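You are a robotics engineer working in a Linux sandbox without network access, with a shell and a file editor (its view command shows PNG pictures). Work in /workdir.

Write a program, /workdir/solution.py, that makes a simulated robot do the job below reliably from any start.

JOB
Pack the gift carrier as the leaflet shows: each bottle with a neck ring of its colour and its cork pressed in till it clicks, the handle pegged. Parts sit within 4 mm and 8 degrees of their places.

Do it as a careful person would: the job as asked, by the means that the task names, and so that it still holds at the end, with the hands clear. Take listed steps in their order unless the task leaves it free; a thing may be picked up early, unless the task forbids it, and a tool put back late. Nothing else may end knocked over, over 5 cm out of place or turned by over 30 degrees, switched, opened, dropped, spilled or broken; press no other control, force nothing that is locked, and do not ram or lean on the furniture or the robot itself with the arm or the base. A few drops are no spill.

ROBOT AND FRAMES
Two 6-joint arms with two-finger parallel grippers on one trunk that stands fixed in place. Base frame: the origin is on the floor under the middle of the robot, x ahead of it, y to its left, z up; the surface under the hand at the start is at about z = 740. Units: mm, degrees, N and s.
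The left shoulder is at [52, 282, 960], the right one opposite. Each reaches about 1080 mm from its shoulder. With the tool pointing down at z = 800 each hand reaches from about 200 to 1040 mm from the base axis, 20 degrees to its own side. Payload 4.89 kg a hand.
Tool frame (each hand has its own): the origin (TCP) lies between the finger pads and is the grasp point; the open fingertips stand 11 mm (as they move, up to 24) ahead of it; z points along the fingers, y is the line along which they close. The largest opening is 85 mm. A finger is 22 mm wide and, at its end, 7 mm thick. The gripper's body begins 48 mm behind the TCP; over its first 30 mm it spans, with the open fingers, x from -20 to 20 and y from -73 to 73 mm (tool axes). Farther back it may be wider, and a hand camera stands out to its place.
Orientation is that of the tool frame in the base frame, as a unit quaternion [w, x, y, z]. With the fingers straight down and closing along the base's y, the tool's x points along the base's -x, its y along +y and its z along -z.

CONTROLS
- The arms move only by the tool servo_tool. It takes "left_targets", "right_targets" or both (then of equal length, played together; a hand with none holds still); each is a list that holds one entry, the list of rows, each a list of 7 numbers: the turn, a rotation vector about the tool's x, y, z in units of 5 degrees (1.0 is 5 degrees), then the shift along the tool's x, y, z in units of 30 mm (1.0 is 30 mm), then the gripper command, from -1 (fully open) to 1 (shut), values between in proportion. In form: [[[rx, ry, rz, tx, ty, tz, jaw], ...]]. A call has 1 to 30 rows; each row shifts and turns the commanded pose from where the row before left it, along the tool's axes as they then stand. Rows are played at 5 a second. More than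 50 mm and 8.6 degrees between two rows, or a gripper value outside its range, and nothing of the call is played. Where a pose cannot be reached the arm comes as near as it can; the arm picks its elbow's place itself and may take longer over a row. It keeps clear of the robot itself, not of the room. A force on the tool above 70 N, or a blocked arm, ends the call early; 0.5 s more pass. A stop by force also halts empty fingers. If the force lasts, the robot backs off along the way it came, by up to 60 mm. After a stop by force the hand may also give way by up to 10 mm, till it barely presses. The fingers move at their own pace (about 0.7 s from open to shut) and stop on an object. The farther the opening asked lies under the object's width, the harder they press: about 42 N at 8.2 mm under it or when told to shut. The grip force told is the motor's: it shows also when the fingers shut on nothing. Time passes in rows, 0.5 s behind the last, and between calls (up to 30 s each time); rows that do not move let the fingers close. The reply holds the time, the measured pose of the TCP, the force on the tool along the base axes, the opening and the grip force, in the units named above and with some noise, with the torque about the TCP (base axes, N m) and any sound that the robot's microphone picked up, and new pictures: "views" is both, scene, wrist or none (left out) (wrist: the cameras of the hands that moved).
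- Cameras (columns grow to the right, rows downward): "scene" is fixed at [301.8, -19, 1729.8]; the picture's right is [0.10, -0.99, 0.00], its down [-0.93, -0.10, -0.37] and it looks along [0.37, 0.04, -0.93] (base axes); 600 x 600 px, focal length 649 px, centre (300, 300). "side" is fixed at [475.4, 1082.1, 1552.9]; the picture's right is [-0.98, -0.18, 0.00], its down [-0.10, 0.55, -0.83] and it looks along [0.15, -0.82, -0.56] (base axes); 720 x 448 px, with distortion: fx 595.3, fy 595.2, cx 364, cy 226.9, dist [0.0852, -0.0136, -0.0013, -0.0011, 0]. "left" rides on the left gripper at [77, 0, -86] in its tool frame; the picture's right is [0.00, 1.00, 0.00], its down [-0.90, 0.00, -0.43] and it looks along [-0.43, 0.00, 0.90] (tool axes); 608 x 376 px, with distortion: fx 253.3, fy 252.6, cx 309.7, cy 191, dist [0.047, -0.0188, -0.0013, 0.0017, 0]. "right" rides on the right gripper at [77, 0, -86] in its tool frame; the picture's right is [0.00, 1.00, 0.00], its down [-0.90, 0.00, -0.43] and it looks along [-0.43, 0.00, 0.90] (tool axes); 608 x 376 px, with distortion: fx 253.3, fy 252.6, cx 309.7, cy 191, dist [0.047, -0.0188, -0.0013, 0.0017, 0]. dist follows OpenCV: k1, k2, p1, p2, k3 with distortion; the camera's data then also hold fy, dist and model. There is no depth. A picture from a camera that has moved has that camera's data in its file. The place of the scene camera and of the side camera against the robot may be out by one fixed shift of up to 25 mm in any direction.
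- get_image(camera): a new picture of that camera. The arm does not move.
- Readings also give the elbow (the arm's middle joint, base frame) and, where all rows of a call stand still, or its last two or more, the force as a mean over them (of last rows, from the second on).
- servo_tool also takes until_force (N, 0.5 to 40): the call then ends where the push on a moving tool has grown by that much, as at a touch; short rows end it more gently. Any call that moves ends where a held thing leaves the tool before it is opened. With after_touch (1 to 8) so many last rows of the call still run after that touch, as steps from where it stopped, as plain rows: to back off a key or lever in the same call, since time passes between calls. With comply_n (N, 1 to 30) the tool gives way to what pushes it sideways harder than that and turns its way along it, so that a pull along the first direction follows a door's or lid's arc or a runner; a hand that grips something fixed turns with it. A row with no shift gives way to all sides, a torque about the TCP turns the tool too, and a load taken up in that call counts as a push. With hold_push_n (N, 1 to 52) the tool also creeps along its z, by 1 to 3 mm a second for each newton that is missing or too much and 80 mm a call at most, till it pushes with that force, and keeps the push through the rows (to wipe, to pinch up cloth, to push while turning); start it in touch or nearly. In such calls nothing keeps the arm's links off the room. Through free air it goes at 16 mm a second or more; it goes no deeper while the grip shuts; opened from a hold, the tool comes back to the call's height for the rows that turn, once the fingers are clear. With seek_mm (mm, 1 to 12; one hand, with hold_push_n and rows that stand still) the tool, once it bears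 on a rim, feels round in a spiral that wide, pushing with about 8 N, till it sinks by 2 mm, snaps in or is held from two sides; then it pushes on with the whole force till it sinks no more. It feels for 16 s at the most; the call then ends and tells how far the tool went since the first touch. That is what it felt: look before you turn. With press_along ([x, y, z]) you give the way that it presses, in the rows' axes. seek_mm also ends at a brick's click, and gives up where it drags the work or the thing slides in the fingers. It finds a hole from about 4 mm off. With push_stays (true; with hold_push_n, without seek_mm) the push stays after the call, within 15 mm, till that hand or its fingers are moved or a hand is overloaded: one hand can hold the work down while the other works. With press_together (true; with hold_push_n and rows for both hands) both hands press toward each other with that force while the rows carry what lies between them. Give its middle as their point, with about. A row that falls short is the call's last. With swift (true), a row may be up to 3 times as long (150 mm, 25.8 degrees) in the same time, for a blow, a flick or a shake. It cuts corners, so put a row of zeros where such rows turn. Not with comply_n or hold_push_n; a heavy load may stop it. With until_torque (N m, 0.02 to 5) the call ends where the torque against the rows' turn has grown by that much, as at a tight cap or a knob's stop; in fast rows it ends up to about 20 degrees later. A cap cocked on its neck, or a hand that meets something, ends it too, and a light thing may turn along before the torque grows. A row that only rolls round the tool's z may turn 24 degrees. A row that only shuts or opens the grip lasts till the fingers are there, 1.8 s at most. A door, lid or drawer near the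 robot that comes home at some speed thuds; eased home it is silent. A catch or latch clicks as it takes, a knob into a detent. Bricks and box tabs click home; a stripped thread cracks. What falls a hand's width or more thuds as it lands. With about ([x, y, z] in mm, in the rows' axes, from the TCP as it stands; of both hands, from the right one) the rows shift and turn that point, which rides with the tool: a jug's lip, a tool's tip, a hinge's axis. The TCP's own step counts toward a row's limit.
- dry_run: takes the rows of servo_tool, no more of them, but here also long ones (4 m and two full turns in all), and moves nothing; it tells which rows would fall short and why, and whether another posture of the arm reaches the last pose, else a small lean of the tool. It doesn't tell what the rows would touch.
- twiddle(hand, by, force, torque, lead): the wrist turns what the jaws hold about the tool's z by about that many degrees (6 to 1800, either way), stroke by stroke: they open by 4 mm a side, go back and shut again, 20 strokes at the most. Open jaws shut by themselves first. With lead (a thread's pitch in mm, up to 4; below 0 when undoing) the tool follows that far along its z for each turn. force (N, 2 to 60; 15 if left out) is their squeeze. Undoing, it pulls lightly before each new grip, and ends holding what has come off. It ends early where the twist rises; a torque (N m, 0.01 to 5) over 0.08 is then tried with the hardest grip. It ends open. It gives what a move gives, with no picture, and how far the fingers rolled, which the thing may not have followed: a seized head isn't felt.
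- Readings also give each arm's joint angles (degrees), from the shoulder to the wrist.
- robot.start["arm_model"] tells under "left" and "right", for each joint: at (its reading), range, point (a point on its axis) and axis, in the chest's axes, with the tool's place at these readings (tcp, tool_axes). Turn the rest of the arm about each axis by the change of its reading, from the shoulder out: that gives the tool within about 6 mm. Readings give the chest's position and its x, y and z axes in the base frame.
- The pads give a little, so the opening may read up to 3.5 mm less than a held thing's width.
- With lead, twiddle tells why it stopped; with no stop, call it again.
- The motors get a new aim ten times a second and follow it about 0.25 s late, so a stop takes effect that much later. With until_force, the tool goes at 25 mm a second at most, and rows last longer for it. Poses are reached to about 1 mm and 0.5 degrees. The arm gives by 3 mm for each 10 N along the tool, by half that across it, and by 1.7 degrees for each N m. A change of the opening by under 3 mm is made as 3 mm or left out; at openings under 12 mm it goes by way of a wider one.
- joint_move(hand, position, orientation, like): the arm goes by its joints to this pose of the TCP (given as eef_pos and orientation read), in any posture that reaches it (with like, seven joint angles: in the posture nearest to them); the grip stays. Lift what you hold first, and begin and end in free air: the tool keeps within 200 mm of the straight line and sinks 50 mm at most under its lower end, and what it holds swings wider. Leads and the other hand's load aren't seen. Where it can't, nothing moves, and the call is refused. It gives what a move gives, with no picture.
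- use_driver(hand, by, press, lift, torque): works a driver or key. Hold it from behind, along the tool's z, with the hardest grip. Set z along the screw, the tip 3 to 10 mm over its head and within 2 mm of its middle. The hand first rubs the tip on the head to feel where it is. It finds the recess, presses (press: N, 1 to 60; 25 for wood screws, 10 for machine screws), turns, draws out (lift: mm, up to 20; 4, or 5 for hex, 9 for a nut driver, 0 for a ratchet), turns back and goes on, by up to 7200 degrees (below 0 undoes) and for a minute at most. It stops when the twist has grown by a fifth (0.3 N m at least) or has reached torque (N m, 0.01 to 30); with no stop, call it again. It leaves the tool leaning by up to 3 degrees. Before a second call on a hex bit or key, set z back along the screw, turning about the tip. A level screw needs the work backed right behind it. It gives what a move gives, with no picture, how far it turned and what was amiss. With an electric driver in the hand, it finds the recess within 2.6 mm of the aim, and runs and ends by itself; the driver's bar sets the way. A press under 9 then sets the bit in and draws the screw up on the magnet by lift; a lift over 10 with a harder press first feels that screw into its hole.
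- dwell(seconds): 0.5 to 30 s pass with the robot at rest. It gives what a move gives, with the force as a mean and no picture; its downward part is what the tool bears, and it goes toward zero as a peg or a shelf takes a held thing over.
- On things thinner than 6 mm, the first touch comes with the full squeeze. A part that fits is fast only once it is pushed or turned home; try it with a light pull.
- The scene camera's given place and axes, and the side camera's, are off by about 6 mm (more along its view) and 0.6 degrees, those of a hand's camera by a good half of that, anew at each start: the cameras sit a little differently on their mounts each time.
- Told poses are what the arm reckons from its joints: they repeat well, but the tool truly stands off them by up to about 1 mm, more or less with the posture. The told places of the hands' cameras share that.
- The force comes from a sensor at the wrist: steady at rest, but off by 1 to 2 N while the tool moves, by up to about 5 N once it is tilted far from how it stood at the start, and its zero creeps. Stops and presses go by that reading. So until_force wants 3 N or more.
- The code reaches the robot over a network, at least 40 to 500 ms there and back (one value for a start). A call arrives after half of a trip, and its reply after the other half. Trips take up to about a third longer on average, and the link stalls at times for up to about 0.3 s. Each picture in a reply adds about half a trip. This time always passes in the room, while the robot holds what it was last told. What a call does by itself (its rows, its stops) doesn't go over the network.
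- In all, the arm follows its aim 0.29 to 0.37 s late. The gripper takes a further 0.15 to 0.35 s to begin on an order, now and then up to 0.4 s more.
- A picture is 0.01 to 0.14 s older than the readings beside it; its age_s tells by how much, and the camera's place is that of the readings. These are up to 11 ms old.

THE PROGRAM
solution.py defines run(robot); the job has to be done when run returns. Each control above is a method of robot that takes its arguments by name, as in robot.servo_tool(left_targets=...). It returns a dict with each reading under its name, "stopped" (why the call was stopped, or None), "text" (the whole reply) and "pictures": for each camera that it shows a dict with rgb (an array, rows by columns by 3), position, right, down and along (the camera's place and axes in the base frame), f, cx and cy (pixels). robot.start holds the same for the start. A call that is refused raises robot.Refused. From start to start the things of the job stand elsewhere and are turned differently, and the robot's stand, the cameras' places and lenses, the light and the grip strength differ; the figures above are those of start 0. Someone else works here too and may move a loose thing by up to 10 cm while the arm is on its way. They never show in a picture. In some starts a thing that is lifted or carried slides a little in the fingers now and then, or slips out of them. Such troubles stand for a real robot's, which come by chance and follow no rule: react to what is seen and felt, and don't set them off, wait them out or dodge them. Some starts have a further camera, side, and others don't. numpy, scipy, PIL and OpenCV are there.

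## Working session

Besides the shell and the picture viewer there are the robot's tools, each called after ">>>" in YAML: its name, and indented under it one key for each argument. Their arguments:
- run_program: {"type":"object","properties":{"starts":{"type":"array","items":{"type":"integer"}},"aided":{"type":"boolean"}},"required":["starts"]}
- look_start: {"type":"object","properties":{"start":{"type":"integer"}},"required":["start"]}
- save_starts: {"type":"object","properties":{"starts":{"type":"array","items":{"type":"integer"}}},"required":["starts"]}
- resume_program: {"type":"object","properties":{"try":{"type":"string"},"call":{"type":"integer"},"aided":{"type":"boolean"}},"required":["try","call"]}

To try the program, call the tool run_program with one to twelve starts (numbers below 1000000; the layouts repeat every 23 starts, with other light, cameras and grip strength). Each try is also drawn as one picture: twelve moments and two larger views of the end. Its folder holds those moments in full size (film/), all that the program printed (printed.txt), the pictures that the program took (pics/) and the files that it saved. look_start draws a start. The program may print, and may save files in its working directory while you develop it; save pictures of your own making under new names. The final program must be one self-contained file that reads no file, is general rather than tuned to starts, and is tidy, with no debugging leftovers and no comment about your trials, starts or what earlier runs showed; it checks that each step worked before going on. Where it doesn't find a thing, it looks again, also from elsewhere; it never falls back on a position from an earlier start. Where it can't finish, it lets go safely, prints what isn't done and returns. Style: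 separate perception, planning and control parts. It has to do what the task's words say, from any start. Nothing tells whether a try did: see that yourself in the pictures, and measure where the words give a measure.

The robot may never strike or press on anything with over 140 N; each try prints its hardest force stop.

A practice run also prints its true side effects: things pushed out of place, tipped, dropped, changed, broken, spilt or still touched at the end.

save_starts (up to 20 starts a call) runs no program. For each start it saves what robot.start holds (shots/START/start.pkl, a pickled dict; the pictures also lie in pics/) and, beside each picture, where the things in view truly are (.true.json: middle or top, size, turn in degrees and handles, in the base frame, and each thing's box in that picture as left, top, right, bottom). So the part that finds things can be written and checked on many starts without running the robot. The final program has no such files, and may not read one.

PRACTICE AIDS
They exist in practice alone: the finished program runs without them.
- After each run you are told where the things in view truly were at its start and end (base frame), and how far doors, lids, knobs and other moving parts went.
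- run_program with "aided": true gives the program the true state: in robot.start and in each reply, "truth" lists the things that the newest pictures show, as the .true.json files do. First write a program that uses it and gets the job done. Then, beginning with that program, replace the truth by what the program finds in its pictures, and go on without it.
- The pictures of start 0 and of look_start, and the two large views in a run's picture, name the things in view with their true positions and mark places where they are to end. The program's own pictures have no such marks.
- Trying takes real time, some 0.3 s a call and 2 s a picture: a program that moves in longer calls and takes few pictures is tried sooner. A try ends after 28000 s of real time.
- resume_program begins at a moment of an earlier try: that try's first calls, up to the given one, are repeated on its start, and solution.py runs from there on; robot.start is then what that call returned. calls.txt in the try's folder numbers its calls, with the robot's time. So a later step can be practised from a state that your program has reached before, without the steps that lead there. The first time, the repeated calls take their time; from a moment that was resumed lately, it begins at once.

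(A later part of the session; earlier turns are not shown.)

```bash
cd /workdir && cat src/e_control.py src/f_job.py
```

```text
# ======================================================================================
# Control
# ======================================================================================

FULL_OPENING = 85.0


class Setback(Exception):
    """A step did not go as planned; the job goes on from what is known now."""


class Hand:
    """One arm with its gripper and camera. The servo's rows are steps, so the commanded pose is kept here."""

    def __init__(self, robot, name):
        self.robot, self.name, self.arm, self.camera = robot, name, ARMS[name], None
        self.read(robot.start)
        self.aim, self.opening = self.pose, min(self.width, FULL_OPENING)

    def read(self, reply):
        w, x, y, z = reply[f"{self.name}_orientation"]
        rotation = Rotation.from_quat([x, y, z, w])
        self.picture = (reply.get("pictures") or {}).get(self.name)
        if self.picture:
            axes = np.array([self.picture[axis] for axis in ("right", "down", "along")], float).T
            rotation = Rotation.from_matrix(axes @ CAMERA_MOUNT[:3, :3].T)
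        self.pose = pose(reply[f"{self.name}_eef_pos"], rotation.as_matrix())
        self.width = reply[f"{self.name}_gripper_width"]
        self.force = np.array(reply.get(f"{self.name}_mean force", reply[f"{self.name}_ft_force"]), float)
        self.stopped, self.text = reply["stopped"], reply["text"]

    def play(self, frames, views="none", **options):
        """Sends the hand through these poses, a row for each. Returns whether something stopped it."""
        for first in range(0, len(frames), 30):
            path, jaw = [self.aim, *frames[first:first + 30]], float(1 - 2 * self.opening / FULL_OPENING)
            steps = [inverse(a) @ b for a, b in zip(path[:-1], path[1:])]
            rows = [[*(rotation_vector(step) / 5).tolist(), *(step[:3, 3] / 30).tolist(), jaw] for step in steps]
            self.read(self.robot.servo_tool(**{f"{self.name}_targets": [rows]}, views=views, **options))
            self.aim = self.halted_on(path) if self.stopped else path[-1]
            distance, angle = separation(self.aim, self.pose)
            if "hold_push_n" in options or distance > 4 or angle > 2:
                self.aim = self.pose
            if self.stopped:
                return True
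        return False

    def halted_on(self, path):
        """The commanded pose after a stop: on the line of the row that was stopped, as far as the tool got."""
        row = re.search(r"row (\d+)", self.stopped)
        if not row or not 0 < int(row[1]) < len(path):
            return self.pose
        a, b = path[int(row[1]) - 1], path[int(row[1])]
        line = b[:3, 3] - a[:3, 3]
        return between(a, b, (self.pose[:3, 3] - a[:3, 3]) @ line / max(line @ line, 0.25))

    def follow(self, frames, step, eased=False, **options):
        """Moves along these poses by rows of at most this length."""
        frames = np.array([self.aim, *frames])
        turns = Rotation.from_matrix(frames[:, :3, :3])
        gaps = np.maximum(np.linalg.norm(np.diff(frames[:, :3, 3], axis=0), axis=1) / step,
                          np.degrees((turns[:-1].inv() * turns[1:]).magnitude()) / min(step, 7.5))
        marks = np.concatenate([[0], np.cumsum(gaps + 1e-6)])
        shares = np.linspace(0, 1, int(marks[-1] * (1.6 if eased else 1)) + 2)[1:]
        samples = marks[-1] * ((1 - np.cos(np.pi * shares)) / 2 if eased else shares)
        positions = np.stack([np.interp(samples, marks, frames[:, axis, 3]) for axis in range(3)], axis=1)
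        return self.play([pose(*both) for both in zip(positions, Slerp(marks, turns)(samples).as_matrix())], **options)

    def settle(self):
        """In free air, takes the difference between commanded and reached pose beyond the servo's play as drift."""
        offset = self.pose[:3, 3] - self.aim[:3, 3]
        twist = Rotation.from_matrix(self.pose[:3, :3] @ self.aim[:3, :3].T).as_rotvec(degrees=True)
        drift = nudge(np.concatenate([offset - offset.clip(-0.5, 0.5), twist - twist.clip(-0.25, 0.25)]))
        self.aim = pose(self.aim[:3, 3] + drift[:3, 3], drift[:3, :3] @ self.aim[:3, :3])

    def fly(self, frames, step=45.0):
        """A move through free air."""
        if self.follow(frames, step, eased=True):
            raise Setback(f"the {self.name} hand was stopped on its way: {self.stopped}")
        self.settle()

    def feel(self, frame, force=4.0, step=4.0):
        """Moves straight to the pose unless it touches something first. Returns whether it did."""
        return self.follow([frame], step, until_force=force)

    def set_opening(self, width, rows=1):
        self.opening = float(np.clip(width, 0, FULL_OPENING))
        self.play([self.aim] * rows)

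    def look(self):
        self.play([self.aim], views="wrist")
        self.camera = self.camera or Camera(self.picture)
        return View(self.camera, self.picture["rgb"], self.pose, self.width)


# ======================================================================================
# The job
# ======================================================================================

SURVEY = [(480, 380, 15), (720, 400, 20), (850, 270, 0), (780, 230, -80), (780, 70, -15), (620, 60, 70), (520, 70, -10)]
SURVEY_HEIGHT = 1040.0


def probes(kind):
    """Offsets (x, y in the part's frame) at which to try a seat, the likeliest first."""
    if kind.is_round:
        return [(0, 0)] + [(radius * np.cos(angle), radius * np.sin(angle)) for radius, count in ((2, 6), (3.8, 10))
                           for angle in np.arange(count) * 2 * np.pi / count]
    offsets = itertools.product(np.arange(-2.4, 2.5, 0.8), (-1.0, 0.0, 1.0))
    return sorted(offsets, key=lambda offset: np.hypot(offset[0], 1.7 * offset[1]))


class Job:
    def __init__(self, robot):
        self.hands = {name: Hand(robot, name) for name in ARMS}
        self.scene = Scene()

    # ---- Getting about and looking ----

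    def held_by(self, hand):
        return next((thing for thing in self.scene.things if thing.holder is hand), None)

    def move(self, hand, goal):
        if max(separation(hand.aim, goal)) < 2:
            return
        load, points = self.held_by(hand), hand_points(round(hand.width))
        if load:
            points = np.vstack([points, apply(load.seat, thing_points(load.kind))])
        route = plan_route(hand.arm, hand.aim, goal, points, Terrain(self.scene.without(load)))
        if route is None:
            raise Setback(f"there is no route for the {hand.name} hand")
        for frames in route:
            hand.fly(frames)

    def go(self, hand, goal):
        for other in self.hands.values():
            if other is not hand:
                self.move(other, other.arm.parking)
        self.move(hand, goal)

    def viewpoints(self):
        return [(hand, shift(x, y * hand.arm.side, SURVEY_HEIGHT) @ turn("z", yaw * hand.arm.side) @ DOWN)
                for hand in self.hands.values() for x, y, yaw in SURVEY if not self.held_by(hand)]

    def look_from(self, hand, frame):
        self.go(hand, frame)
        if hand.opening < FULL_OPENING:
            hand.set_opening(FULL_OPENING)
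        return hand.look()

    def survey(self):
        for hand in self.hands.values():
            hand.fly([raised(hand.aim, max(0.0, SURVEY_HEIGHT + 20 - hand.aim[2, 3])), hand.arm.parking])
        views = [self.look_from(*viewpoint) for viewpoint in self.viewpoints()]
        self.scene.first_survey(views)
        self.scene.tell_dividers_apart(views)

    def find_missing(self):
        views, spot = [], self.scene.last_seen
        for viewpoint in sorted(self.viewpoints(), key=lambda entry: np.linalg.norm(entry[1][:3, 3] - spot)):
            views.append(self.look_from(*viewpoint))
            self.scene.review(views[-1])
            if len(views) % 2 and len(views) > 1:
                self.scene.search(views)
                if not self.scene.missing:
                    return

    def watch(self, thing, view):
        """Fits a thing anew in a view; it is a setback if the thing is gone or has moved far."""
        root, before = thing, thing.pose
        while root.holder is not None:
            root = root.holder
        if not self.scene.refit(thing, view):
            self.scene.forget(root)
            raise Setback(f"the {root} is not where it was")
        distance, angle = separation(before, thing.pose)
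        if distance > 8 or angle > 10:
            raise Setback(f"the {root} has moved")

    # ---- Taking a part ----

    def take(self, thing, leg):
        hand, width = self.hands[leg.hand], thing.kind.width
        self.go(hand, raised(thing.pose @ leg.take, leg.lift))
        hand.set_opening(width + APPROACH_GAP)
        view = hand.look()
        self.watch(thing, view)
        self.scene.review(view)
        hand.fly([raised(thing.pose @ leg.take, height) for height in (leg.lift, LOOK_HEIGHT)])
        self.watch(thing, hand.look())
        tool = thing.pose @ leg.take
        hand.fly([raised(tool, LOOK_HEIGHT - 5)])
        if hand.feel(tool):
            if hand.pose[2, 3] > tool[2, 3] + 3:
                raise Setback(f"the fingers met something on the way to the {thing}")
            hand.fly([raised(hand.aim, 1)])
        hand.set_opening(0)
        if abs(hand.width - width) > max(2.0, 0.15 * width):
            hand.set_opening(width + APPROACH_GAP)
            raise Setback(f"the fingers missed the {thing}")
        seat, planned = inverse(hand.pose) @ thing.pose, inverse(leg.take)
        thing.holder, thing.seat = hand, nudge((0, 0, 0, 0, rotation_vector(seat @ leg.take)[1], 0)) @ planned
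        thing.seat[[0, 2], 3] += (apply(seat, thing.kind.shape.middle) - apply(thing.seat, thing.kind.shape.middle))[::2]
        hand.fly([raised(hand.aim, 20)], 8)

    def check_grip(self, thing):
        hand = thing.holder
        if hand.width < 0.6 * thing.kind.width:
            self.scene.forget(thing)
            raise Setback(f"the {thing} has slipped out of the fingers")

    # ---- Leaving a part ----

    def sight(self, thing, station):
        """Looks how the part sits in the hand and where its place is. Returns the tool's poses for the way there."""
        view = thing.holder.look()
        self.check_grip(thing)
        self.scene.fit_in_hand(thing, view)
        if station.holder:
            self.watch(station.holder, view)
        return station.present_way() @ inverse(thing.seat)

    def leave(self, thing, leg):
        hand, station = thing.holder, leg.end
        rise = station.stances(leg.leave)[hand.name][2]
        thing.seat = thing.seat @ leg.take @ inverse(leg.leave)
        self.go(hand, raised(station.way[0] @ inverse(thing.seat), rise))
        tools = self.sight(thing, station)
        hand.fly([raised(tools[0], rise), raised(tools[0], min(rise, station.headroom))])
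        for stage in range(len(tools) - 1):
            if hand.feel(tools[stage], step=5 if stage == 0 else 3):
                raise Setback(f"the {thing} met something on the way to its place")
            tools = self.sight(thing, station)
            hand.fly([tools[stage]], 2)
        if is_above(station.way[-2], station.pose):
            self.lower(thing, station)
        else:
            hand.feel(tools[-1], step=2)
        if thing.kind is CORK and station.holder and station.holder.kind is BOTTLE:
            hand.play([hand.aim] * 15, hold_push_n=50, press_along=(-hand.aim[2, :3]).tolist())
        self.reached = inverse(station.present_way()[-1]) @ thing.pose
        self.release(thing, station)

    def lower(self, thing, station):
        """Lowers a part into its seat; where it lands on an edge, it is lifted and tried a little aside."""
        hand, (above, seat) = thing.holder, station.present_way()[-2:]
        height = above[2, 3] - seat[2, 3]
        tolerance = min(12.0, 0.4 * height)
        for offset in probes(thing.kind):
            tool = seat @ shift(*offset) @ inverse(thing.seat)
            if any(offset):
                hand.fly([raised(hand.aim, 2.5), raised(tool, hand.aim[2, 3] + 2.5 - tool[2, 3])], 3)
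            hand.feel(raised(tool, -3), step=1.5)
            self.check_grip(thing)
            if thing.pose[2, 3] - seat[2, 3] < tolerance:
                return
        raise Setback(f"the {thing} does not go into its place")

    def release(self, thing, station):
        hand, seat = thing.holder, station.present_way()[-1]
        offset = thing.pose[:3, 3] - seat[:3, 3]
        hand.set_opening(thing.kind.width + RELEASE_GAP)
        thing.put(moved(seat, offset.clip(-1.5, 1.5) * (1, 1, 0)), station.holder)
        hand.fly([raised(hand.aim, LOOK_HEIGHT)], 15)
        self.scene.refit(thing, hand.look())

    # ---- The steps of the leaflet ----

    def advance(self, waiting):
        """Carries one of the waiting parts one leg farther."""
        if self.scene.missing:
            self.find_missing()
        for thing in waiting:
            if isinstance(thing.holder, Hand):
                self.check_grip(thing)
                leg = plan_leaving(thing, self.scene)
                if leg is None:
                    raise Setback(f"there is no place for the {thing}")
                return self.leave(thing, leg)
        for thing in waiting:
            legs = thing.is_found and plan_packing(thing, self.scene)
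            if legs:
                self.take(thing, legs[0])
                return self.leave(thing, legs[0])
        raise Setback(f"the {waiting[0]} cannot be reached")

    def pack(self, kind):
        """Packs all the parts of a kind. Returns whether that worked."""
        for _ in range(3 + 3 * len(self.scene.of(kind))):
            waiting = [thing for thing in self.scene.of(kind) if not is_packed(thing)]
            if not waiting:
                return True
            try:
                self.advance(waiting)
            except Setback as setback:
                print(f"Setback: {setback}.")
        return False


def run(robot):
    job = Job(robot)
    job.survey()
    for kind in PACKING_ORDER:
        if not job.pack(kind):
            break
    for hand in job.hands.values():
        job.move(hand, hand.arm.parking)
```

```bash
cd /workdir && cat mk.sh dev/debug.py dev/first.py lib.py sh.py t12.py
```

```text
cat src/[a-f]_*.py dev/debug.py $1 > solution.py && python3 -m py_compile solution.py

# ---- debug wrapper (not part of the solution) ----
import pickle,sys,traceback,time as _time,builtins
np.set_printoptions(precision=1,suppress=True,linewidth=200)
LOG=[]; JOB=[]; NCALL=[0]; LINES=[]; SHORT=[]; LAST=[None]; MAXSET=6
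def say(*a): LINES.append(' '.join(str(x) for x in a))
def print(*a,**k):
    say('>>>',*a); SHORT.append(f'[{NCALL[0]-2}] '+' '.join(str(x) for x in a))
    if len(SHORT)>MAXSET: raise RuntimeError('too many setbacks')
def six(T): return np.concatenate([T[:3,3],rotation_vector(T)])
def snap():
    if not JOB: return None
    sc=JOB[0].scene
    return [(None if t.seat is None else t.seat.copy(), None if t.holder is None else t.holder.name if isinstance(t.holder,Hand) else sc.inventory.index(t.holder)) for t in sc.inventory]
def _wrap(cls,name,after=None,before=None):
    if not hasattr(cls,name): return
    f=getattr(cls,name)
    def g(self,*a,**k):
        c=before(self,*a,**k) if before else None
        r=f(self,*a,**k)
        if after: after(self,r,c,*a,**k)
        return r
    setattr(cls,name,g)
_wrap(Job,'__init__',lambda s,r,c,*a:JOB.append(s))
def _read(s,r,c,reply):
    NCALL[0]+=1; s.torque=np.array(reply[s.name+'_ft_torque']); s.reply=LAST[0]=reply
    extra=[l for l in reply['text'].split('\n') if not l.startswith(('left','right','time_s','chest','stopped in row'))]
    st=reply['stopped']
    if NCALL[0]>2 and ((st and 'as was asked' not in st) or any(w in reply['text'].lower() for w in ('sound','click','thud','heard'))): say('      !',NCALL[0]-2,st and st[:150],'|',' '.join(extra)[:300],[k for k in reply if not k.startswith(('left','right','chest'))] if 'KEYS' in globals() else '')
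_wrap(Hand,'read',_read)
def _look(s,v,c):
    v.index=len(LOG); v.truth=s.reply.get('truth')
    LOG.append(dict(hand=s.name,pic=s.picture,tool=v.tool,width=s.width,mount=s.camera.mount.copy(),state=snap(),call=NCALL[0]-2,truth=v.truth,poses={n:h.pose for n,h in JOB[0].hands.items()}))
_wrap(Hand,'look',_look)
def _err(t,v):
    if not v.truth or not t.is_found: return ''
    key={'handle bar':'bar','slot-up divider':'divider','slot-down divider':'divider'}.get(t.kind.name,t.kind.name)
    U=[u for u in v.truth if key in u['name'] and (key!='bottle' or 'carrier' not in u['name'])]
    if not U: return ''
    u=min(U,key=lambda u:np.linalg.norm(u['centre']-t.middle)); d=t.middle-u['centre']
    return '' if np.linalg.norm(d)>40 else f'ERR{d} tilt {u["tilt"]}/{np.degrees(np.arccos(min(1,abs(t.pose[2,2])))):.1f}'
_wrap(Hand,'feel',lambda s,r,c,T,*a,**k:say('    feel',NCALL[0]-2,'HIT' if r else 'free',s.pose[:3,3]-T[:3,3],'F',s.force,'M',(s.torque*1000).round().astype(int)))
_wrap(Hand,'set_opening',lambda s,r,c,*a,**k:say('    open',round(s.opening),s.width,'grip',s.reply[s.name+'_finger_force'],'F',s.force) if s.opening==0 else None)
def _delta(t,c): 
    P=t.pose; return np.concatenate([t.middle-apply(c,t.kind.shape.middle),rotation_vector(P@inverse(c))])
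_wrap(Scene,'refit',lambda s,r,c,t,v,*a,**k:say(f'    v{v.index} {t.kind.name} {"ok" if r else "GONE"}',_delta(t,c),'e%.2f'%s.edges,'m%.2f'%s.match[0] if t.holder is None else '',_err(t,v)),lambda s,t,*a,**k:t.pose.copy())
_wrap(Scene,'fit_in_hand',lambda s,r,c,t,v,*a,**k:say(f'    v{v.index} hand','SLID' if r else '',six(t.seat@inverse(c)),'e%.2f alt %.2f'%s.slide[:2],six(s.slide[2])[[0,2,4]],'w',t.holder.width,'F',t.holder.force,_err(t,v)),lambda s,t,*a,**k:t.seat.copy())
def _tl(T): return '%+.0f/%.0f'%(np.degrees(np.arcsin(T[2,0])),heading(-T[:3,0]))
_wrap(Job,'take',None,lambda s,t,l:say(f'TAKE {t} {t.pose[:3,3]} call {NCALL[0]-2} t{LAST[0]["time_s"]:.0f} {l.hand} c{l.cost:.1f} {_tl(l.start.pose@l.take)}>{_tl(l.end.pose@l.leave)} tip',apply(l.leave,[0,0,finger_tip(t.kind.width)])))
_wrap(Job,'leave',None,lambda s,t,l:say(f'  LEAVE {l.end.pose[:3,3]} on {l.end.holder} call {NCALL[0]-2}'))
_wrap(Job,'release',None,lambda s,t,st:say('  reached',six(inverse(st.present_way()[-1])@t.pose),'F',t.holder.force))
_run=run
def run(robot):
    try: _run(robot)
    except Exception as e: say(traceback.format_exc()); SHORT.append(repr(e)[:200])
    open('log.txt','w').write('\n'.join(LINES)+'\n')
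    builtins.print(' '.join(SHORT)[:500], '| packed', sum(is_packed(t) for t in JOB[0].scene.inventory))
    pickle.dump((LOG,snap()),open('log.pkl','wb'))
KEYS=1
import glob,pickle,sys,time,os
for _f in sorted(glob.glob('/workdir/src/[a-f]_*.py')): exec(compile(open(_f).read(),_f,'exec'))
from mont import mont
np.set_printoptions(precision=2,suppress=True,linewidth=200)
def mkviews(V):
    cams={}; out=[]
    for v in V:
        h=v['hand']; p=v['pic']
        if h not in cams: cams[h]=Camera(p)
        R=Rotation.from_matrix(np.array([p['right'],p['down'],p['along']],float).T@CAMERA_MOUNT[:3,:3].T).as_matrix()
        w=View(cams[h],p['rgb'],pose(v['st'][h+'_eef_pos'],R),v['st'][h+'_gripper_width']); w.hand=h; w.tag=v['tag']; out.append(w)
    return out,cams
def draw(view,things,k=2,crop=None,gamma=1.0):
    im=cv2.resize((255*(view.image[...,::-1].clip(0,255)/255)**gamma).astype(np.uint8),None,fx=k,fy=k,interpolation=cv2.INTER_CUBIC)
    for t in things:
        for u in view.project(view.edges(t,things)[0]): 
            cv2.circle(im,tuple(np.round((u+.5)*k-.5).astype(int)),0 if k<3 else 1,(0,255,0),-1)
    if crop is not None:
        u=view.project(np.array(crop[0],float)); im=cv2.getRectSubPix(im,(int(crop[1]*k),int(crop[1]*k)),tuple(map(float,(u+.5)*k)))
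    return im
class FakeHand:
    def __init__(s,name,p): s.name,s.pose=name,p
def restore(state,poses):
    sc=Scene(); H={n:FakeHand(n,p) for n,p in poses.items()}
    for t,(seat,h) in zip(sc.inventory,state): t.seat=seat; t.holder=None if h is None else H[h] if isinstance(h,str) else sc.inventory[h]
    sc.table=box((380,1250),(-650,750),(0,2000)); return sc
class Run:
    def __init__(s,name):
        s.log,s.end=pickle.load(open(f'runs/{name}/log.pkl','rb')); s.cams={}
        for e in s.log: s.cams.setdefault(e['hand'],Camera(e['pic']))
        for e in s.log: s.cams[e['hand']].mount=e['mount']
    def view(s,i):
        e=s.log[i]; v=View(s.cams[e['hand']],e['pic']['rgb'],e['tool'],e['width']); v.index=i; return v
    def scene(s,i,after=False):
        "state when picture i was taken, or (after) when the next was"
        e=s.log[i]; return restore((s.log[i+1]['state'] if i+1<len(s.log) else s.end) if after else e['state'],e['poses'])
def show(name,idx,k=1.5,cols=2,out='v/a.png',box=None,after=True,dots=True):
    r=Run(name); o=[]
    for i in idx:
        im=draw(r.view(i),r.scene(i,after).things if dots else [],k,gamma=.8)
        if box: im=im[int(box[1]*k):int(box[3]*k),int(box[0]*k):int(box[2]*k)].copy()
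        cv2.putText(im,str(i),(5,20),0,.7,(0,255,255),2); o.append(im)
    mont(o,out,cols)
from lib import *
import argparse
a=argparse.ArgumentParser(); a.add_argument('run'); a.add_argument('idx',type=int,nargs='+'); a.add_argument('-k',type=float,default=2); a.add_argument('-c',type=int,default=3)
a.add_argument('-b',default='154,20,454,320'); a.add_argument('-n',action='store_true'); a.add_argument('-p',action='store_true'); a=a.parse_args()
r=a.run if '_' in a.run and 'start' in a.run else '%03d_start%d'%tuple(map(int,a.run.split('_')))
show(r,a.idx,a.k,a.c,box=[int(x) for x in a.b.split(',')] if a.b!='all' else None,dots=not a.n,after=not a.p)
from lib import *
import t8
from multiprocessing import Pool
cv2.setNumThreads(1)
def tl(T): return '%+.0f/%.0f'%(np.degrees(np.arcsin(T[2,0])),heading(-T[:3,0]))
def run(s):
    sc=t8.load(s); out=[f'== {s}']; at={n:a.parking for n,a in ARMS.items()}; last=None
    for kind in PACKING_ORDER:
        for t in sc.of(kind):
            t0=time.time(); legs=plan_packing(t,sc); dt=time.time()-t0
            if not legs:
                out.append(f'   {t} at {t.pose[:3,3].round()} yaw {heading(t.pose[:3,0]):.0f} NO PLAN {dt:.0f}s'); h,seat=open_seats(t,sc)[0]; t.put(h.pose@seat,h); continue
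            d=''
            for l in legs:
                arm=ARMS[l.hand]; t0=time.time(); w=kind.width
                if last and last!=l.hand:
                    if not plan_route(ARMS[last],at[last],ARMS[last].parking,hand_points(40),Terrain(sc.things)): d+=' NOPARK'
                    at[last]=ARMS[last].parking
                a=raised(l.start.pose@l.take,l.lift); r1=plan_route(arm,at[l.hand],a,hand_points(w+APPROACH_GAP),Terrain(sc.things))
                b=raised(l.end.way[0]@l.leave,l.end.headroom); r2=plan_route(arm,l.start.pose@l.take,b,np.vstack([hand_points(w),apply(inverse(l.leave),thing_points(kind))]),l.end.terrain)
                at[l.hand]=l.end.pose@l.leave; last=l.hand
                d+=f' | {l.hand[0]} c{l.cost:.1f} {tl(l.start.pose@l.take)}>{tl(at[l.hand])} tip{apply(l.take,[0,0,finger_tip(w)]).round()} r{len(r1 or [])},{len(r2 or [])} {time.time()-t0:.1f}s'+(' NOROUTE' if not(r1 and r2) else '')
            if V or len(legs)>1 or 'NO' in d or legs[0].cost>6 or dt>10: out.append(f'   {t} {t.pose[:2,3].round()} {dt:.1f}s'+d)
            t.put(legs[-1].end.pose,legs[-1].end.holder)
    return '\n'.join(out)
V='-v' in sys.argv
if __name__=='__main__':
    with Pool(2) as p:
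        for o in p.imap(run,[int(a) for a in sys.argv[1:] if a!='-v'] or range(23)): print(o,flush=True)
```

```bash
cd /workdir && ls runs/013_start1 && grep -n "TAKE cork" runs/013_start1/log.txt | head; awk '/TAKE cork/{f=1} f' runs/013_start1/log.txt | cut -c1-220 | head -150
```

```text
calls.txt
film
film.png
log.pkl
log.txt
pics
printed.txt
solution.py
188:TAKE cork [ 559.  -151.3  740. ] call 301 t729 left c1.6 +0/-150>+0/-91 tip [ 0.   0.  12.5]
206:TAKE cork [695.4   6.3 739.8] call 324 t783 left c1.7 +0/-163>+0/124 tip [ 0.   0.  12.5]
230:TAKE cork [654.2  68.  739.9] call 352 t859 left c1.6 +0/-134>+0/-86 tip [ 0.   0.  12.5]
248:TAKE cork [966.4 -13.8 739.4] call 374 t905 right c2.9 +30/-145>+30/-89 tip [-2.5  0.  14. ]
TAKE cork [ 559.  -151.3  740. ] call 301 t729 left c1.6 +0/-150>+0/-91 tip [ 0.   0.  12.5]
    v70 cork ok [ 0.7 -0.4 -0.  -0.   0.  -0. ] e0.73 m1.25 
    v71 cork ok [ 0.4  0.5 -0.  -0.  -0.   0.2] e0.41 m1.06 
    feel 310 free [-0.  -0.1 -0.5] F [-1.3 -0.2  0.5] M [  10 -190  -20]
    open 0 24.0 grip 42.4 F [-1.3 -0.4  0.9]
  LEAVE [757.3  45.6 853.7] on red bottle call 312
    v72 hand SLID [-7.6  0.1  6.7 -0.   5.   0. ] e0.31 alt 0.60 [-8.1  6.6  5. ] w 24.0 F [-1.4 -0.4  0.6] 
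    v72 carrier ok [-0.4  0.1  0.1 -0.1 -0.  -0.1] e0.76 m1.43 ERR[-0.5  0.1 -0.1] tilt 0/0.1
    v72 bottle ok [-0.2  0.1  0.1 -0.1  0.  -0.1] e0.31  ERR[-0.9  4.7 -0.1] tilt 0/0.1
    feel 317 free [-0.   0.2 -0.3] F [-1.  -0.3  1.1] M [  40 -150  -10]
    v73 hand  [-0.   0.1 -0.  -0.   0.  -0. ] e0.55 alt 0.58 [ 0.3 -0.8  1. ] w 24.0 F [-1.2 -0.3  1. ] 
    v73 carrier ok [ 0.3  0.1 -0.   0.   0.  -0. ] e0.73 m1.40 ERR[-0.2  0.1 -0.1] tilt 0/0.1
    v73 bottle ok [-0.   0.1 -0.   0.  -0.  -0. ] e0.26  ERR[-1.   4.8 -0.2] tilt 0/0.1
    feel 320 HIT [ 0.   0.1 11. ] F [-1.6 -0.8  1.7] M [ 110 -220    0]
  reached [ -1.8   1.5 -43.4   0.5  -0.7  -0.1] F [-4.6  5.4 24.8]
    v74 carrier ok [-11.2  96.    0.1  -0.1   0.1   5.6] e0.18 m0.82 
    v74 bottle ok [-9.1 93.5  0.1 -0.1  0.1  5.6] e0.00  
    v74 cork ok [-9.1 93.8  0.1 -0.1  0.1  5.6] e0.03  
TAKE cork [695.4   6.3 739.8] call 324 t783 left c1.7 +0/-163>+0/124 tip [ 0.   0.  12.5]
    v75 cork ok [ 0.3 -0.2  0.  -0.  -0.  -0.1] e0.71 m1.27 ERR[ 0.7  0.  -0.1] tilt 0/0.0
    v76 cork ok [ 0.6  0.2 -0.  -0.   0.  -0. ] e0.27 m0.53 ERR[ 1.3  0.2 -0.2] tilt 0/0.0
    feel 332 free [0.6 0.8 0.9] F [-0.4 -0.1  3.5] M [  80 -280  -30]
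    open 0 24.0 grip 42.3 F [-0.2  0.2  3.5]
  LEAVE [795.1 192.2 853.9] on red bottle call 334
    v77 hand SLID [-6.3  0.1  6.7 -0.   1.2 -0. ] e0.29 alt 0.61 [-6.7  6.6  1.2] w 24.0 F [-1.3 -0.7  0.6] ERR[-2.5  3.7 -6.9] tilt 0/1.0
    v77 carrier ok [   4.6 -106.5    0.1   -0.    -0.     1.3] e0.31 m0.83 ERR[-3.9 -1.3  0. ] tilt 0/0.0
    v77 bottle ok [   4.1 -106.     0.1   -0.     0.     1.3] e0.20  ERR[-5.7  3.2  0. ] tilt 0/0.0
>>> Setback: the carrier has moved.
  LEAVE [806.   34.4 854. ] on yellow bottle call 339
    v78 hand  [ 0.  0. -0.  0. -0. -0.] e0.62 alt 0.62 [ 0.1 -0.2  0.1] w 24.0 F [-1.4 -0.4  0.7] ERR[ 0.6 -4.1 -6.2] tilt 1/0.3
    v78 carrier ok [ 3.7  0.9 -0.2  0.1  0.  -1.3] e0.55 m1.28 ERR[-0.2 -0.4 -0.2] tilt 0/0.1
    v78 bottle ok [ 3.1  0.5 -0.3  0.1  0.1 -1.3] e0.36  ERR[-1.  -0.1 -0.3] tilt 0/0.1
    feel 345 free [0.2 0.  0.9] F [-1.5 -0.6  0.8] M [  70 -230  -20]
    v79 hand  [ 0.  0. -0. -0.  0. -0.] e0.58 alt 0.59 [-0.1 -0.4  0.6] w 24.0 F [-1.7 -0.6  0.8] ERR[ 0.4 -4.9 -6.2] tilt 1/0.3
    v79 carrier ok [-0.2  0.  -0.   0.  -0.  -0.1] e0.63 m0.38 ERR[-0.4 -0.4 -0.3] tilt 0/0.1
    v79 bottle ok [ 0.   0.2 -0.   0.  -0.  -0.1] e0.26  ERR[-0.9  0.  -0.3] tilt 0/0.1
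    feel 348 HIT [ 0.4  0.2 10.8] F [-1.4 -0.3  2.1] M [  40 -190  -20]
  reached [  2.7   1.8 -22.8   0.5  -0.3  -0.2] F [-2.9 -3.8 31.7]
      ! 350 None | heard: thud ['stopped', 'text', 'time_s', 'heard', 'truth', 'pictures']
    v80 carrier ok [ 0.4  0.   0.2 -0.  -0.   0. ] e0.64 m1.34 
    v80 bottle ok [ 1.1  0.8  0.2 -0.  -0.1  0. ] e0.41  
    v80 cork ok [ 1.   0.9  0.2 -0.  -0.1  0. ] e0.10  
TAKE cork [654.2  68.  739.9] call 352 t859 left c1.6 +0/-134>+0/-86 tip [ 0.   0.  12.5]
    v81 cork ok [ 0.2  0.1  0.  -0.   0.  -0. ] e0.72 m1.11 
    v82 cork ok [ 0.5  0.8 -0.  -0.  -0.   0.3] e0.40 m0.91 
    feel 360 free [ 0.   0.2 -0.3] F [-1.5 -0.2  1.2] M [  30 -210  -30]
    open 0 24.0 grip 43.4 F [-1.4 -0.4  1.5]
  LEAVE [753.4  78.7 853.9] on yellow bottle call 362
    v83 hand  [ 0.1  0.1  0.  -0.   0.  -0. ] e0.33 alt 0.50 [-5.8  7.  -3.2] w 24.0 F [-1.8 -0.7  0.6] 
    v83 carrier ok [-0.1  0.1  0.   0.  -0.   0.1] e0.73 m0.44 
    v83 bottle ok [-0.6  0.1  0.   0.   0.1  0.1] e0.41  
    feel 367 free [-0.3  0.6  0.4] F [-1.3 -0.1  0.9] M [   0 -190  -40]
    v84 hand SLID [-5.6  0.1  5.9 -0.  -0.2 -0. ] e0.27 alt 0.51 [-5.7  5.9 -0.2] w 24.0 F [-1.2 -0.2  0.8] 
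    v84 carrier ok [-0.3  0.1  0.1 -0.  -0.  -0. ] e0.71 m0.43 
    v84 bottle ok [-0.3  0.3  0.  -0.   0.  -0. ] e0.38  
    feel 370 HIT [-0.1  1.3 11. ] F [-1.  -0.3  1.5] M [  30 -120  -30]
  reached [  0.5   1.6 -23.9   0.7  -0.2  -0.1] F [-4.4 -0.9 32.3]
    v85 carrier ok [-1.7  4.8 -0.  -0.1 -0.1 -3. ] e0.76 m1.42 
    v85 bottle ok [ 0.1  6.1 -0.1 -0.1 -0.1 -3. ] e0.42  
    v85 cork ok [ 0.6  6.2 -0.1 -0.1 -0.1 -3. ] e0.22  
TAKE cork [966.4 -13.8 739.4] call 374 t905 right c2.9 +30/-145>+30/-89 tip [-2.5  0.  14. ]
    v86 cork ok [ 0.5  0.5  0.   0.  -0.  -0. ] e0.90 m1.49 
    v87 cork ok [-0.1 -0.4 -0.1 -0.   0.   0. ] e0.90 m1.50 
    feel 384 free [ 0.3  0.7 -0.4] F [ 0.2 -0.2  0.2] M [10 60 70]
    open 0 23.5 grip 42.8 F [ 0.3 -0.3  0.4]
  LEAVE [803.2  90.5 854. ] on red bottle call 386
    v88 hand  [-0.4 -0.1 -0.   0.  -0.  -0. ] e0.61 alt 0.71 [-0.9  1.5 -0.5] w 23.5 F [ 0.2 -1.7  0.2] 
    v88 carrier ok [-0.2  0.8 -0.2  0.   0.   0.1] e0.58 m0.35 
    v88 bottle ok [ 0.   0.6 -0.1  0.   0.   0.1] e0.37  
    feel 391 free [-0.5 -0.3 -0.6] F [-0.5 -1.1  0.4] M [110 -70 -10]
    v89 hand  [ 0.  -0.1  0.   0.   0.   0. ] e0.56 alt 0.60 [-1.   1.4  0.6] w 23.5 F [-0.3 -1.1  0.6] 
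    v89 carrier ok [-0.2 -0.2  0.1  0.  -0.  -0.3] e0.71 m0.43 
    v89 bottle ok [ 0.2 -0.3  0.1  0.  -0.  -0.3] e0.54  
    feel 394 HIT [-0.5 -0.4 16.2] F [ 0.3 -1.1  1.6] M [50  0 30]
    feel 396 HIT [-0.  -0.7  4.5] F [ 0.1 -1.4  1.5] M [150 -40 -10]
      ! 397 None | heard: snap ['stopped', 'text', 'time_s', 'heard', 'truth', 'pictures']
  reached [  2.1   2.1 -13.1   0.7   1.4   0.1] F [-3.9 -2.2 37. ]
    v90 carrier ok [ 0.1  0.1  0.2  0.  -0.  -0.1] e0.83 m1.44 
    v90 bottle ok [ 0.2 -0.1  0.2  0.  -0.  -0.1] e0.57  
    v90 cork ok [ 0.  -0.7  0.2  0.  -0.  -0.1] e0.40  
TAKE handle bar [ 788.3 -315.2  739.9] call 400 t962 right c5.3 +0/13>+0/-89 tip [73.5  0.   1.5]
    v91 handle bar ok [ 0.5  0.1  0.1  0.  -0.  -0.3] e0.71 m1.42 
    v92 handle bar ok [-0.4  0.1 -0.   0.  -0.   0.2] e0.77 m1.45 
    feel 408 free [-0.8 -0.6  0.1] F [-0.8 -0.6  0.2] M [  90 -120   20]
    open 0 15.9 grip 42.9 F [-0.9 -0.3  0.5]
  LEAVE [778.5  63.2 892.7] on carrier call 410
    v93 hand  [ 0.5 -0.1  0.2  0.   0.  -0.1] e0.83 alt 0.86 [-0.5  0.7  0.3] w 15.9 F [-0.5 -0.7 -0.6] 
    v93 carrier GONE [0. 0. 0. 0. 0. 0.] e0.00 m0.00 
>>> Setback: the carrier is not where it was.
  LEAVE [779.2  63.1 892.5] on carrier call 422
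    v97 hand SLID [ 0.7  0.1  0.8 -0.  -3.4 -0. ] e0.54 alt 0.85 [ 0.7  0.8 -3.4] w 15.9 F [-0.6 -0.4 -0.3] 
    v97 carrier GONE [0. 0. 0. 0. 0. 0.] e0.00 m0.00 
>>> Setback: the carrier is not where it was.
  LEAVE [779.1  63.  892.4] on carrier call 434
    v101 hand  [-0.2 -0.  -0.  -0.  -0.   0. ] e0.80 alt 0.81 [-1.3  0.9  0.9] w 15.9 F [-0.7 -0.9 -0.1] 
    v101 carrier GONE [0. 0. 0. 0. 0. 0.] e0.00 m0.00 
>>> Setback: the carrier is not where it was.
  LEAVE [779.1  63.  892.4] on carrier call 446
    v105 hand SLID [ 1.   0.   0.3 -0.  -2.7 -0. ] e0.57 alt 0.83 [ 0.9  0.2 -2.6] w 15.9 F [-0.7 -0.9 -0.1] 
    v105 carrier GONE [0. 0. 0. 0. 0. 0.] e0.00 m0.00 
>>> Setback: the carrier is not where it was.
Traceback (most recent call last):
  File "solution.py", line 1569, in pack
    self.advance(waiting)
    ~~~~~~~~~~~~^^^^^^^^^
  File "solution.py", line 1554, in advance
    return self.leave(thing, leg)
           ~~~~~~~~~~^^^^^^^^^^^^
  File "solution.py", line 1602, in g
    r=f(self,*a,**k)
  File "solution.py", line 1503, in leave
    tools = self.sight(thing, station)
  File "solution.py", line 1495, in sight
    self.watch(station.holder, view)
    ~~~~~~~~~~^^^^^^^^^^^^^^^^^^^^^^
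  File "solution.py", line 1450, in watch
    raise Setback(f"the {root} is not where it was")
<run_path>.Setback: the carrier is not where it was

During handling of the above exception, another exception occurred:

Traceback (most recent call last):
  File "solution.py", line 1636, in run
    try: _run(robot)
         ~~~~^^^^^^^
  File "solution.py", line 1579, in run
    if not job.pack(kind):
           ~~~~~~~~^^^^^^
  File "solution.py", line 1571, in pack
    print(f"Setback: {setback}.")
    ~~~~~^^^^^^^^^^^^^^^^^^^^^^^^
  File "solution.py", line 1591, in print
    if len(SHORT)>MAXSET: raise RuntimeError('too many setbacks')
                          ^^^^^^^^^^^^^^^^^^^^^^^^^^^^^^^^^^^^^^^
RuntimeError: too many setbacks
```

View /workdir/start0/pics/000_scene.png

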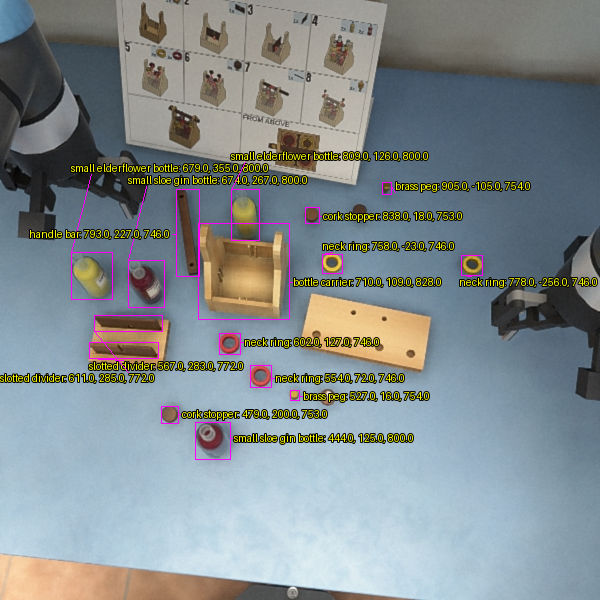

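```bash
cd /workdir && export OMP_NUM_THREADS=1 OPENBLAS_NUM_THREADS=1 && python3 sh.py 13_1 76 77 83 88 -k 4 -c 2 -b 220,90,400,250 -p && cp v/a.png v/b.png && python3 sh.py 13_1 76 77 83 88 -k 4 -c 2 -b 220,90,400,250 -n
```

```text
(no output)
```

View /workdir/v/b.png

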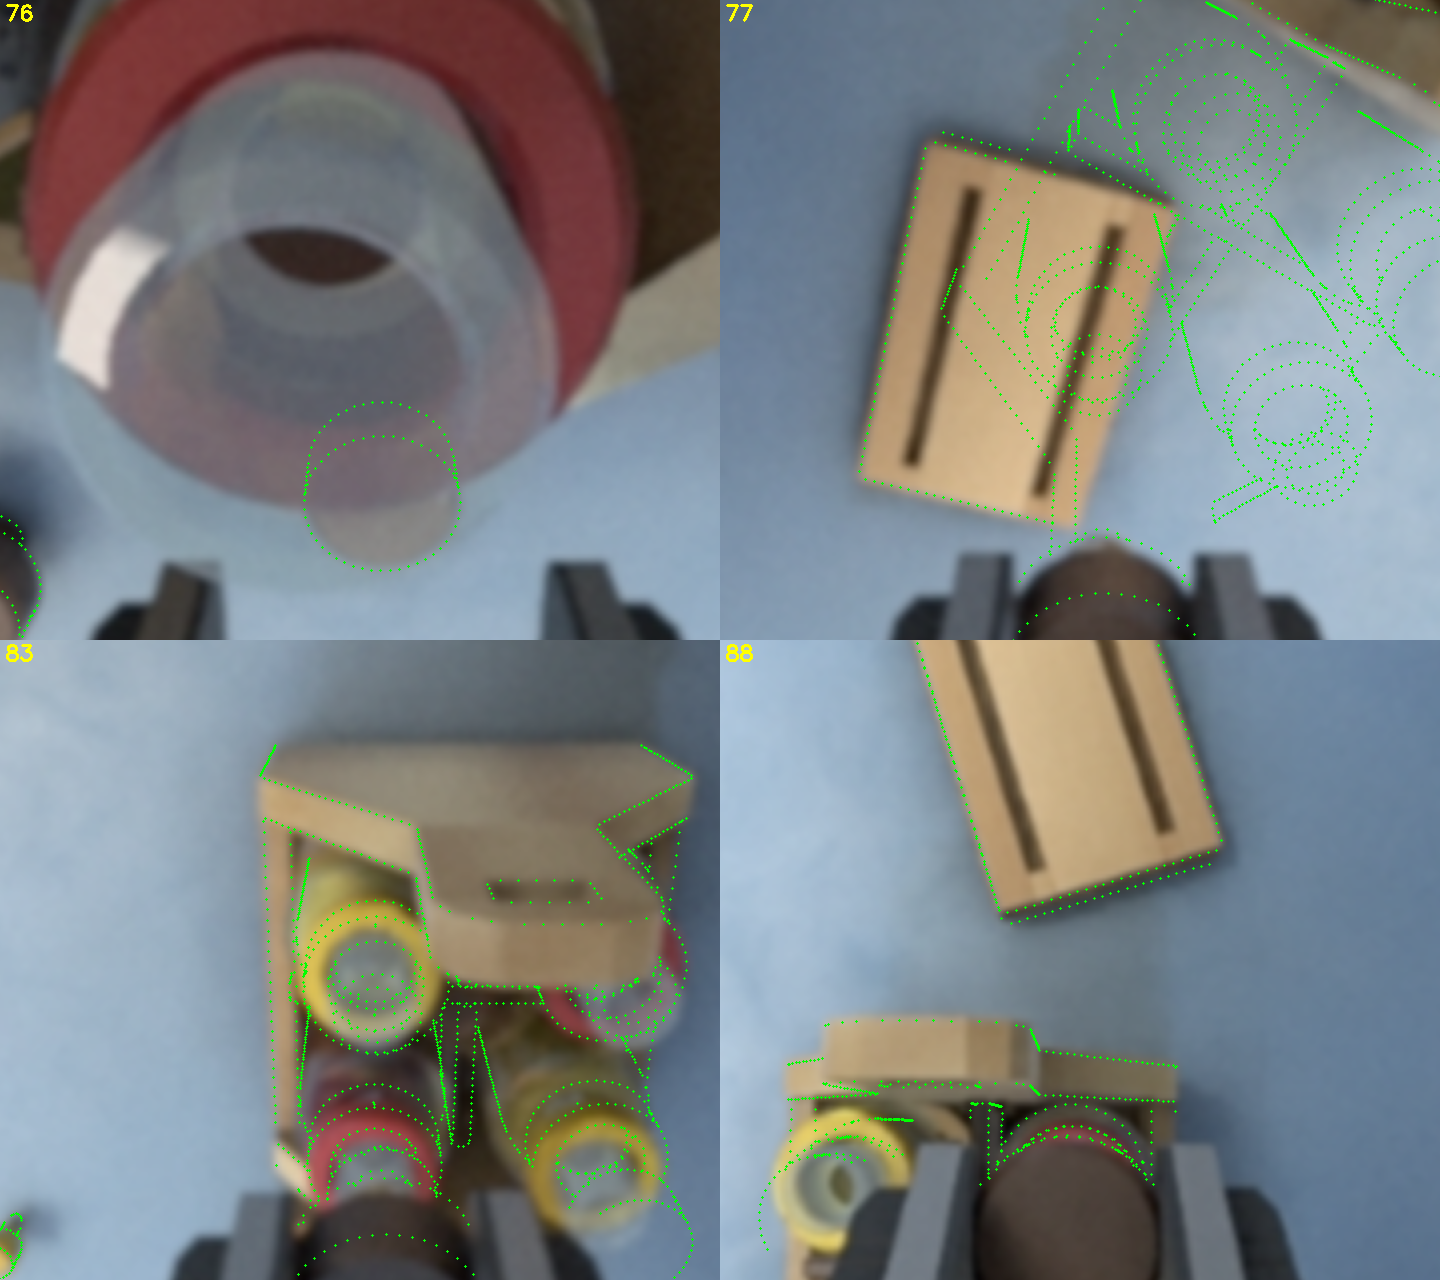

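```bash
cd /workdir && export OMP_NUM_THREADS=1 OPENBLAS_NUM_THREADS=1 && python3 sh.py 13_1 72 83 88 74 -k 4 -c 2 -b 220,180,400,340 -p && cp v/a.png v/b.png; python3 sh.py 13_1 73 74 80 90 -k 1.3 -c 2 -b all -n
```

```text
(no output)
```

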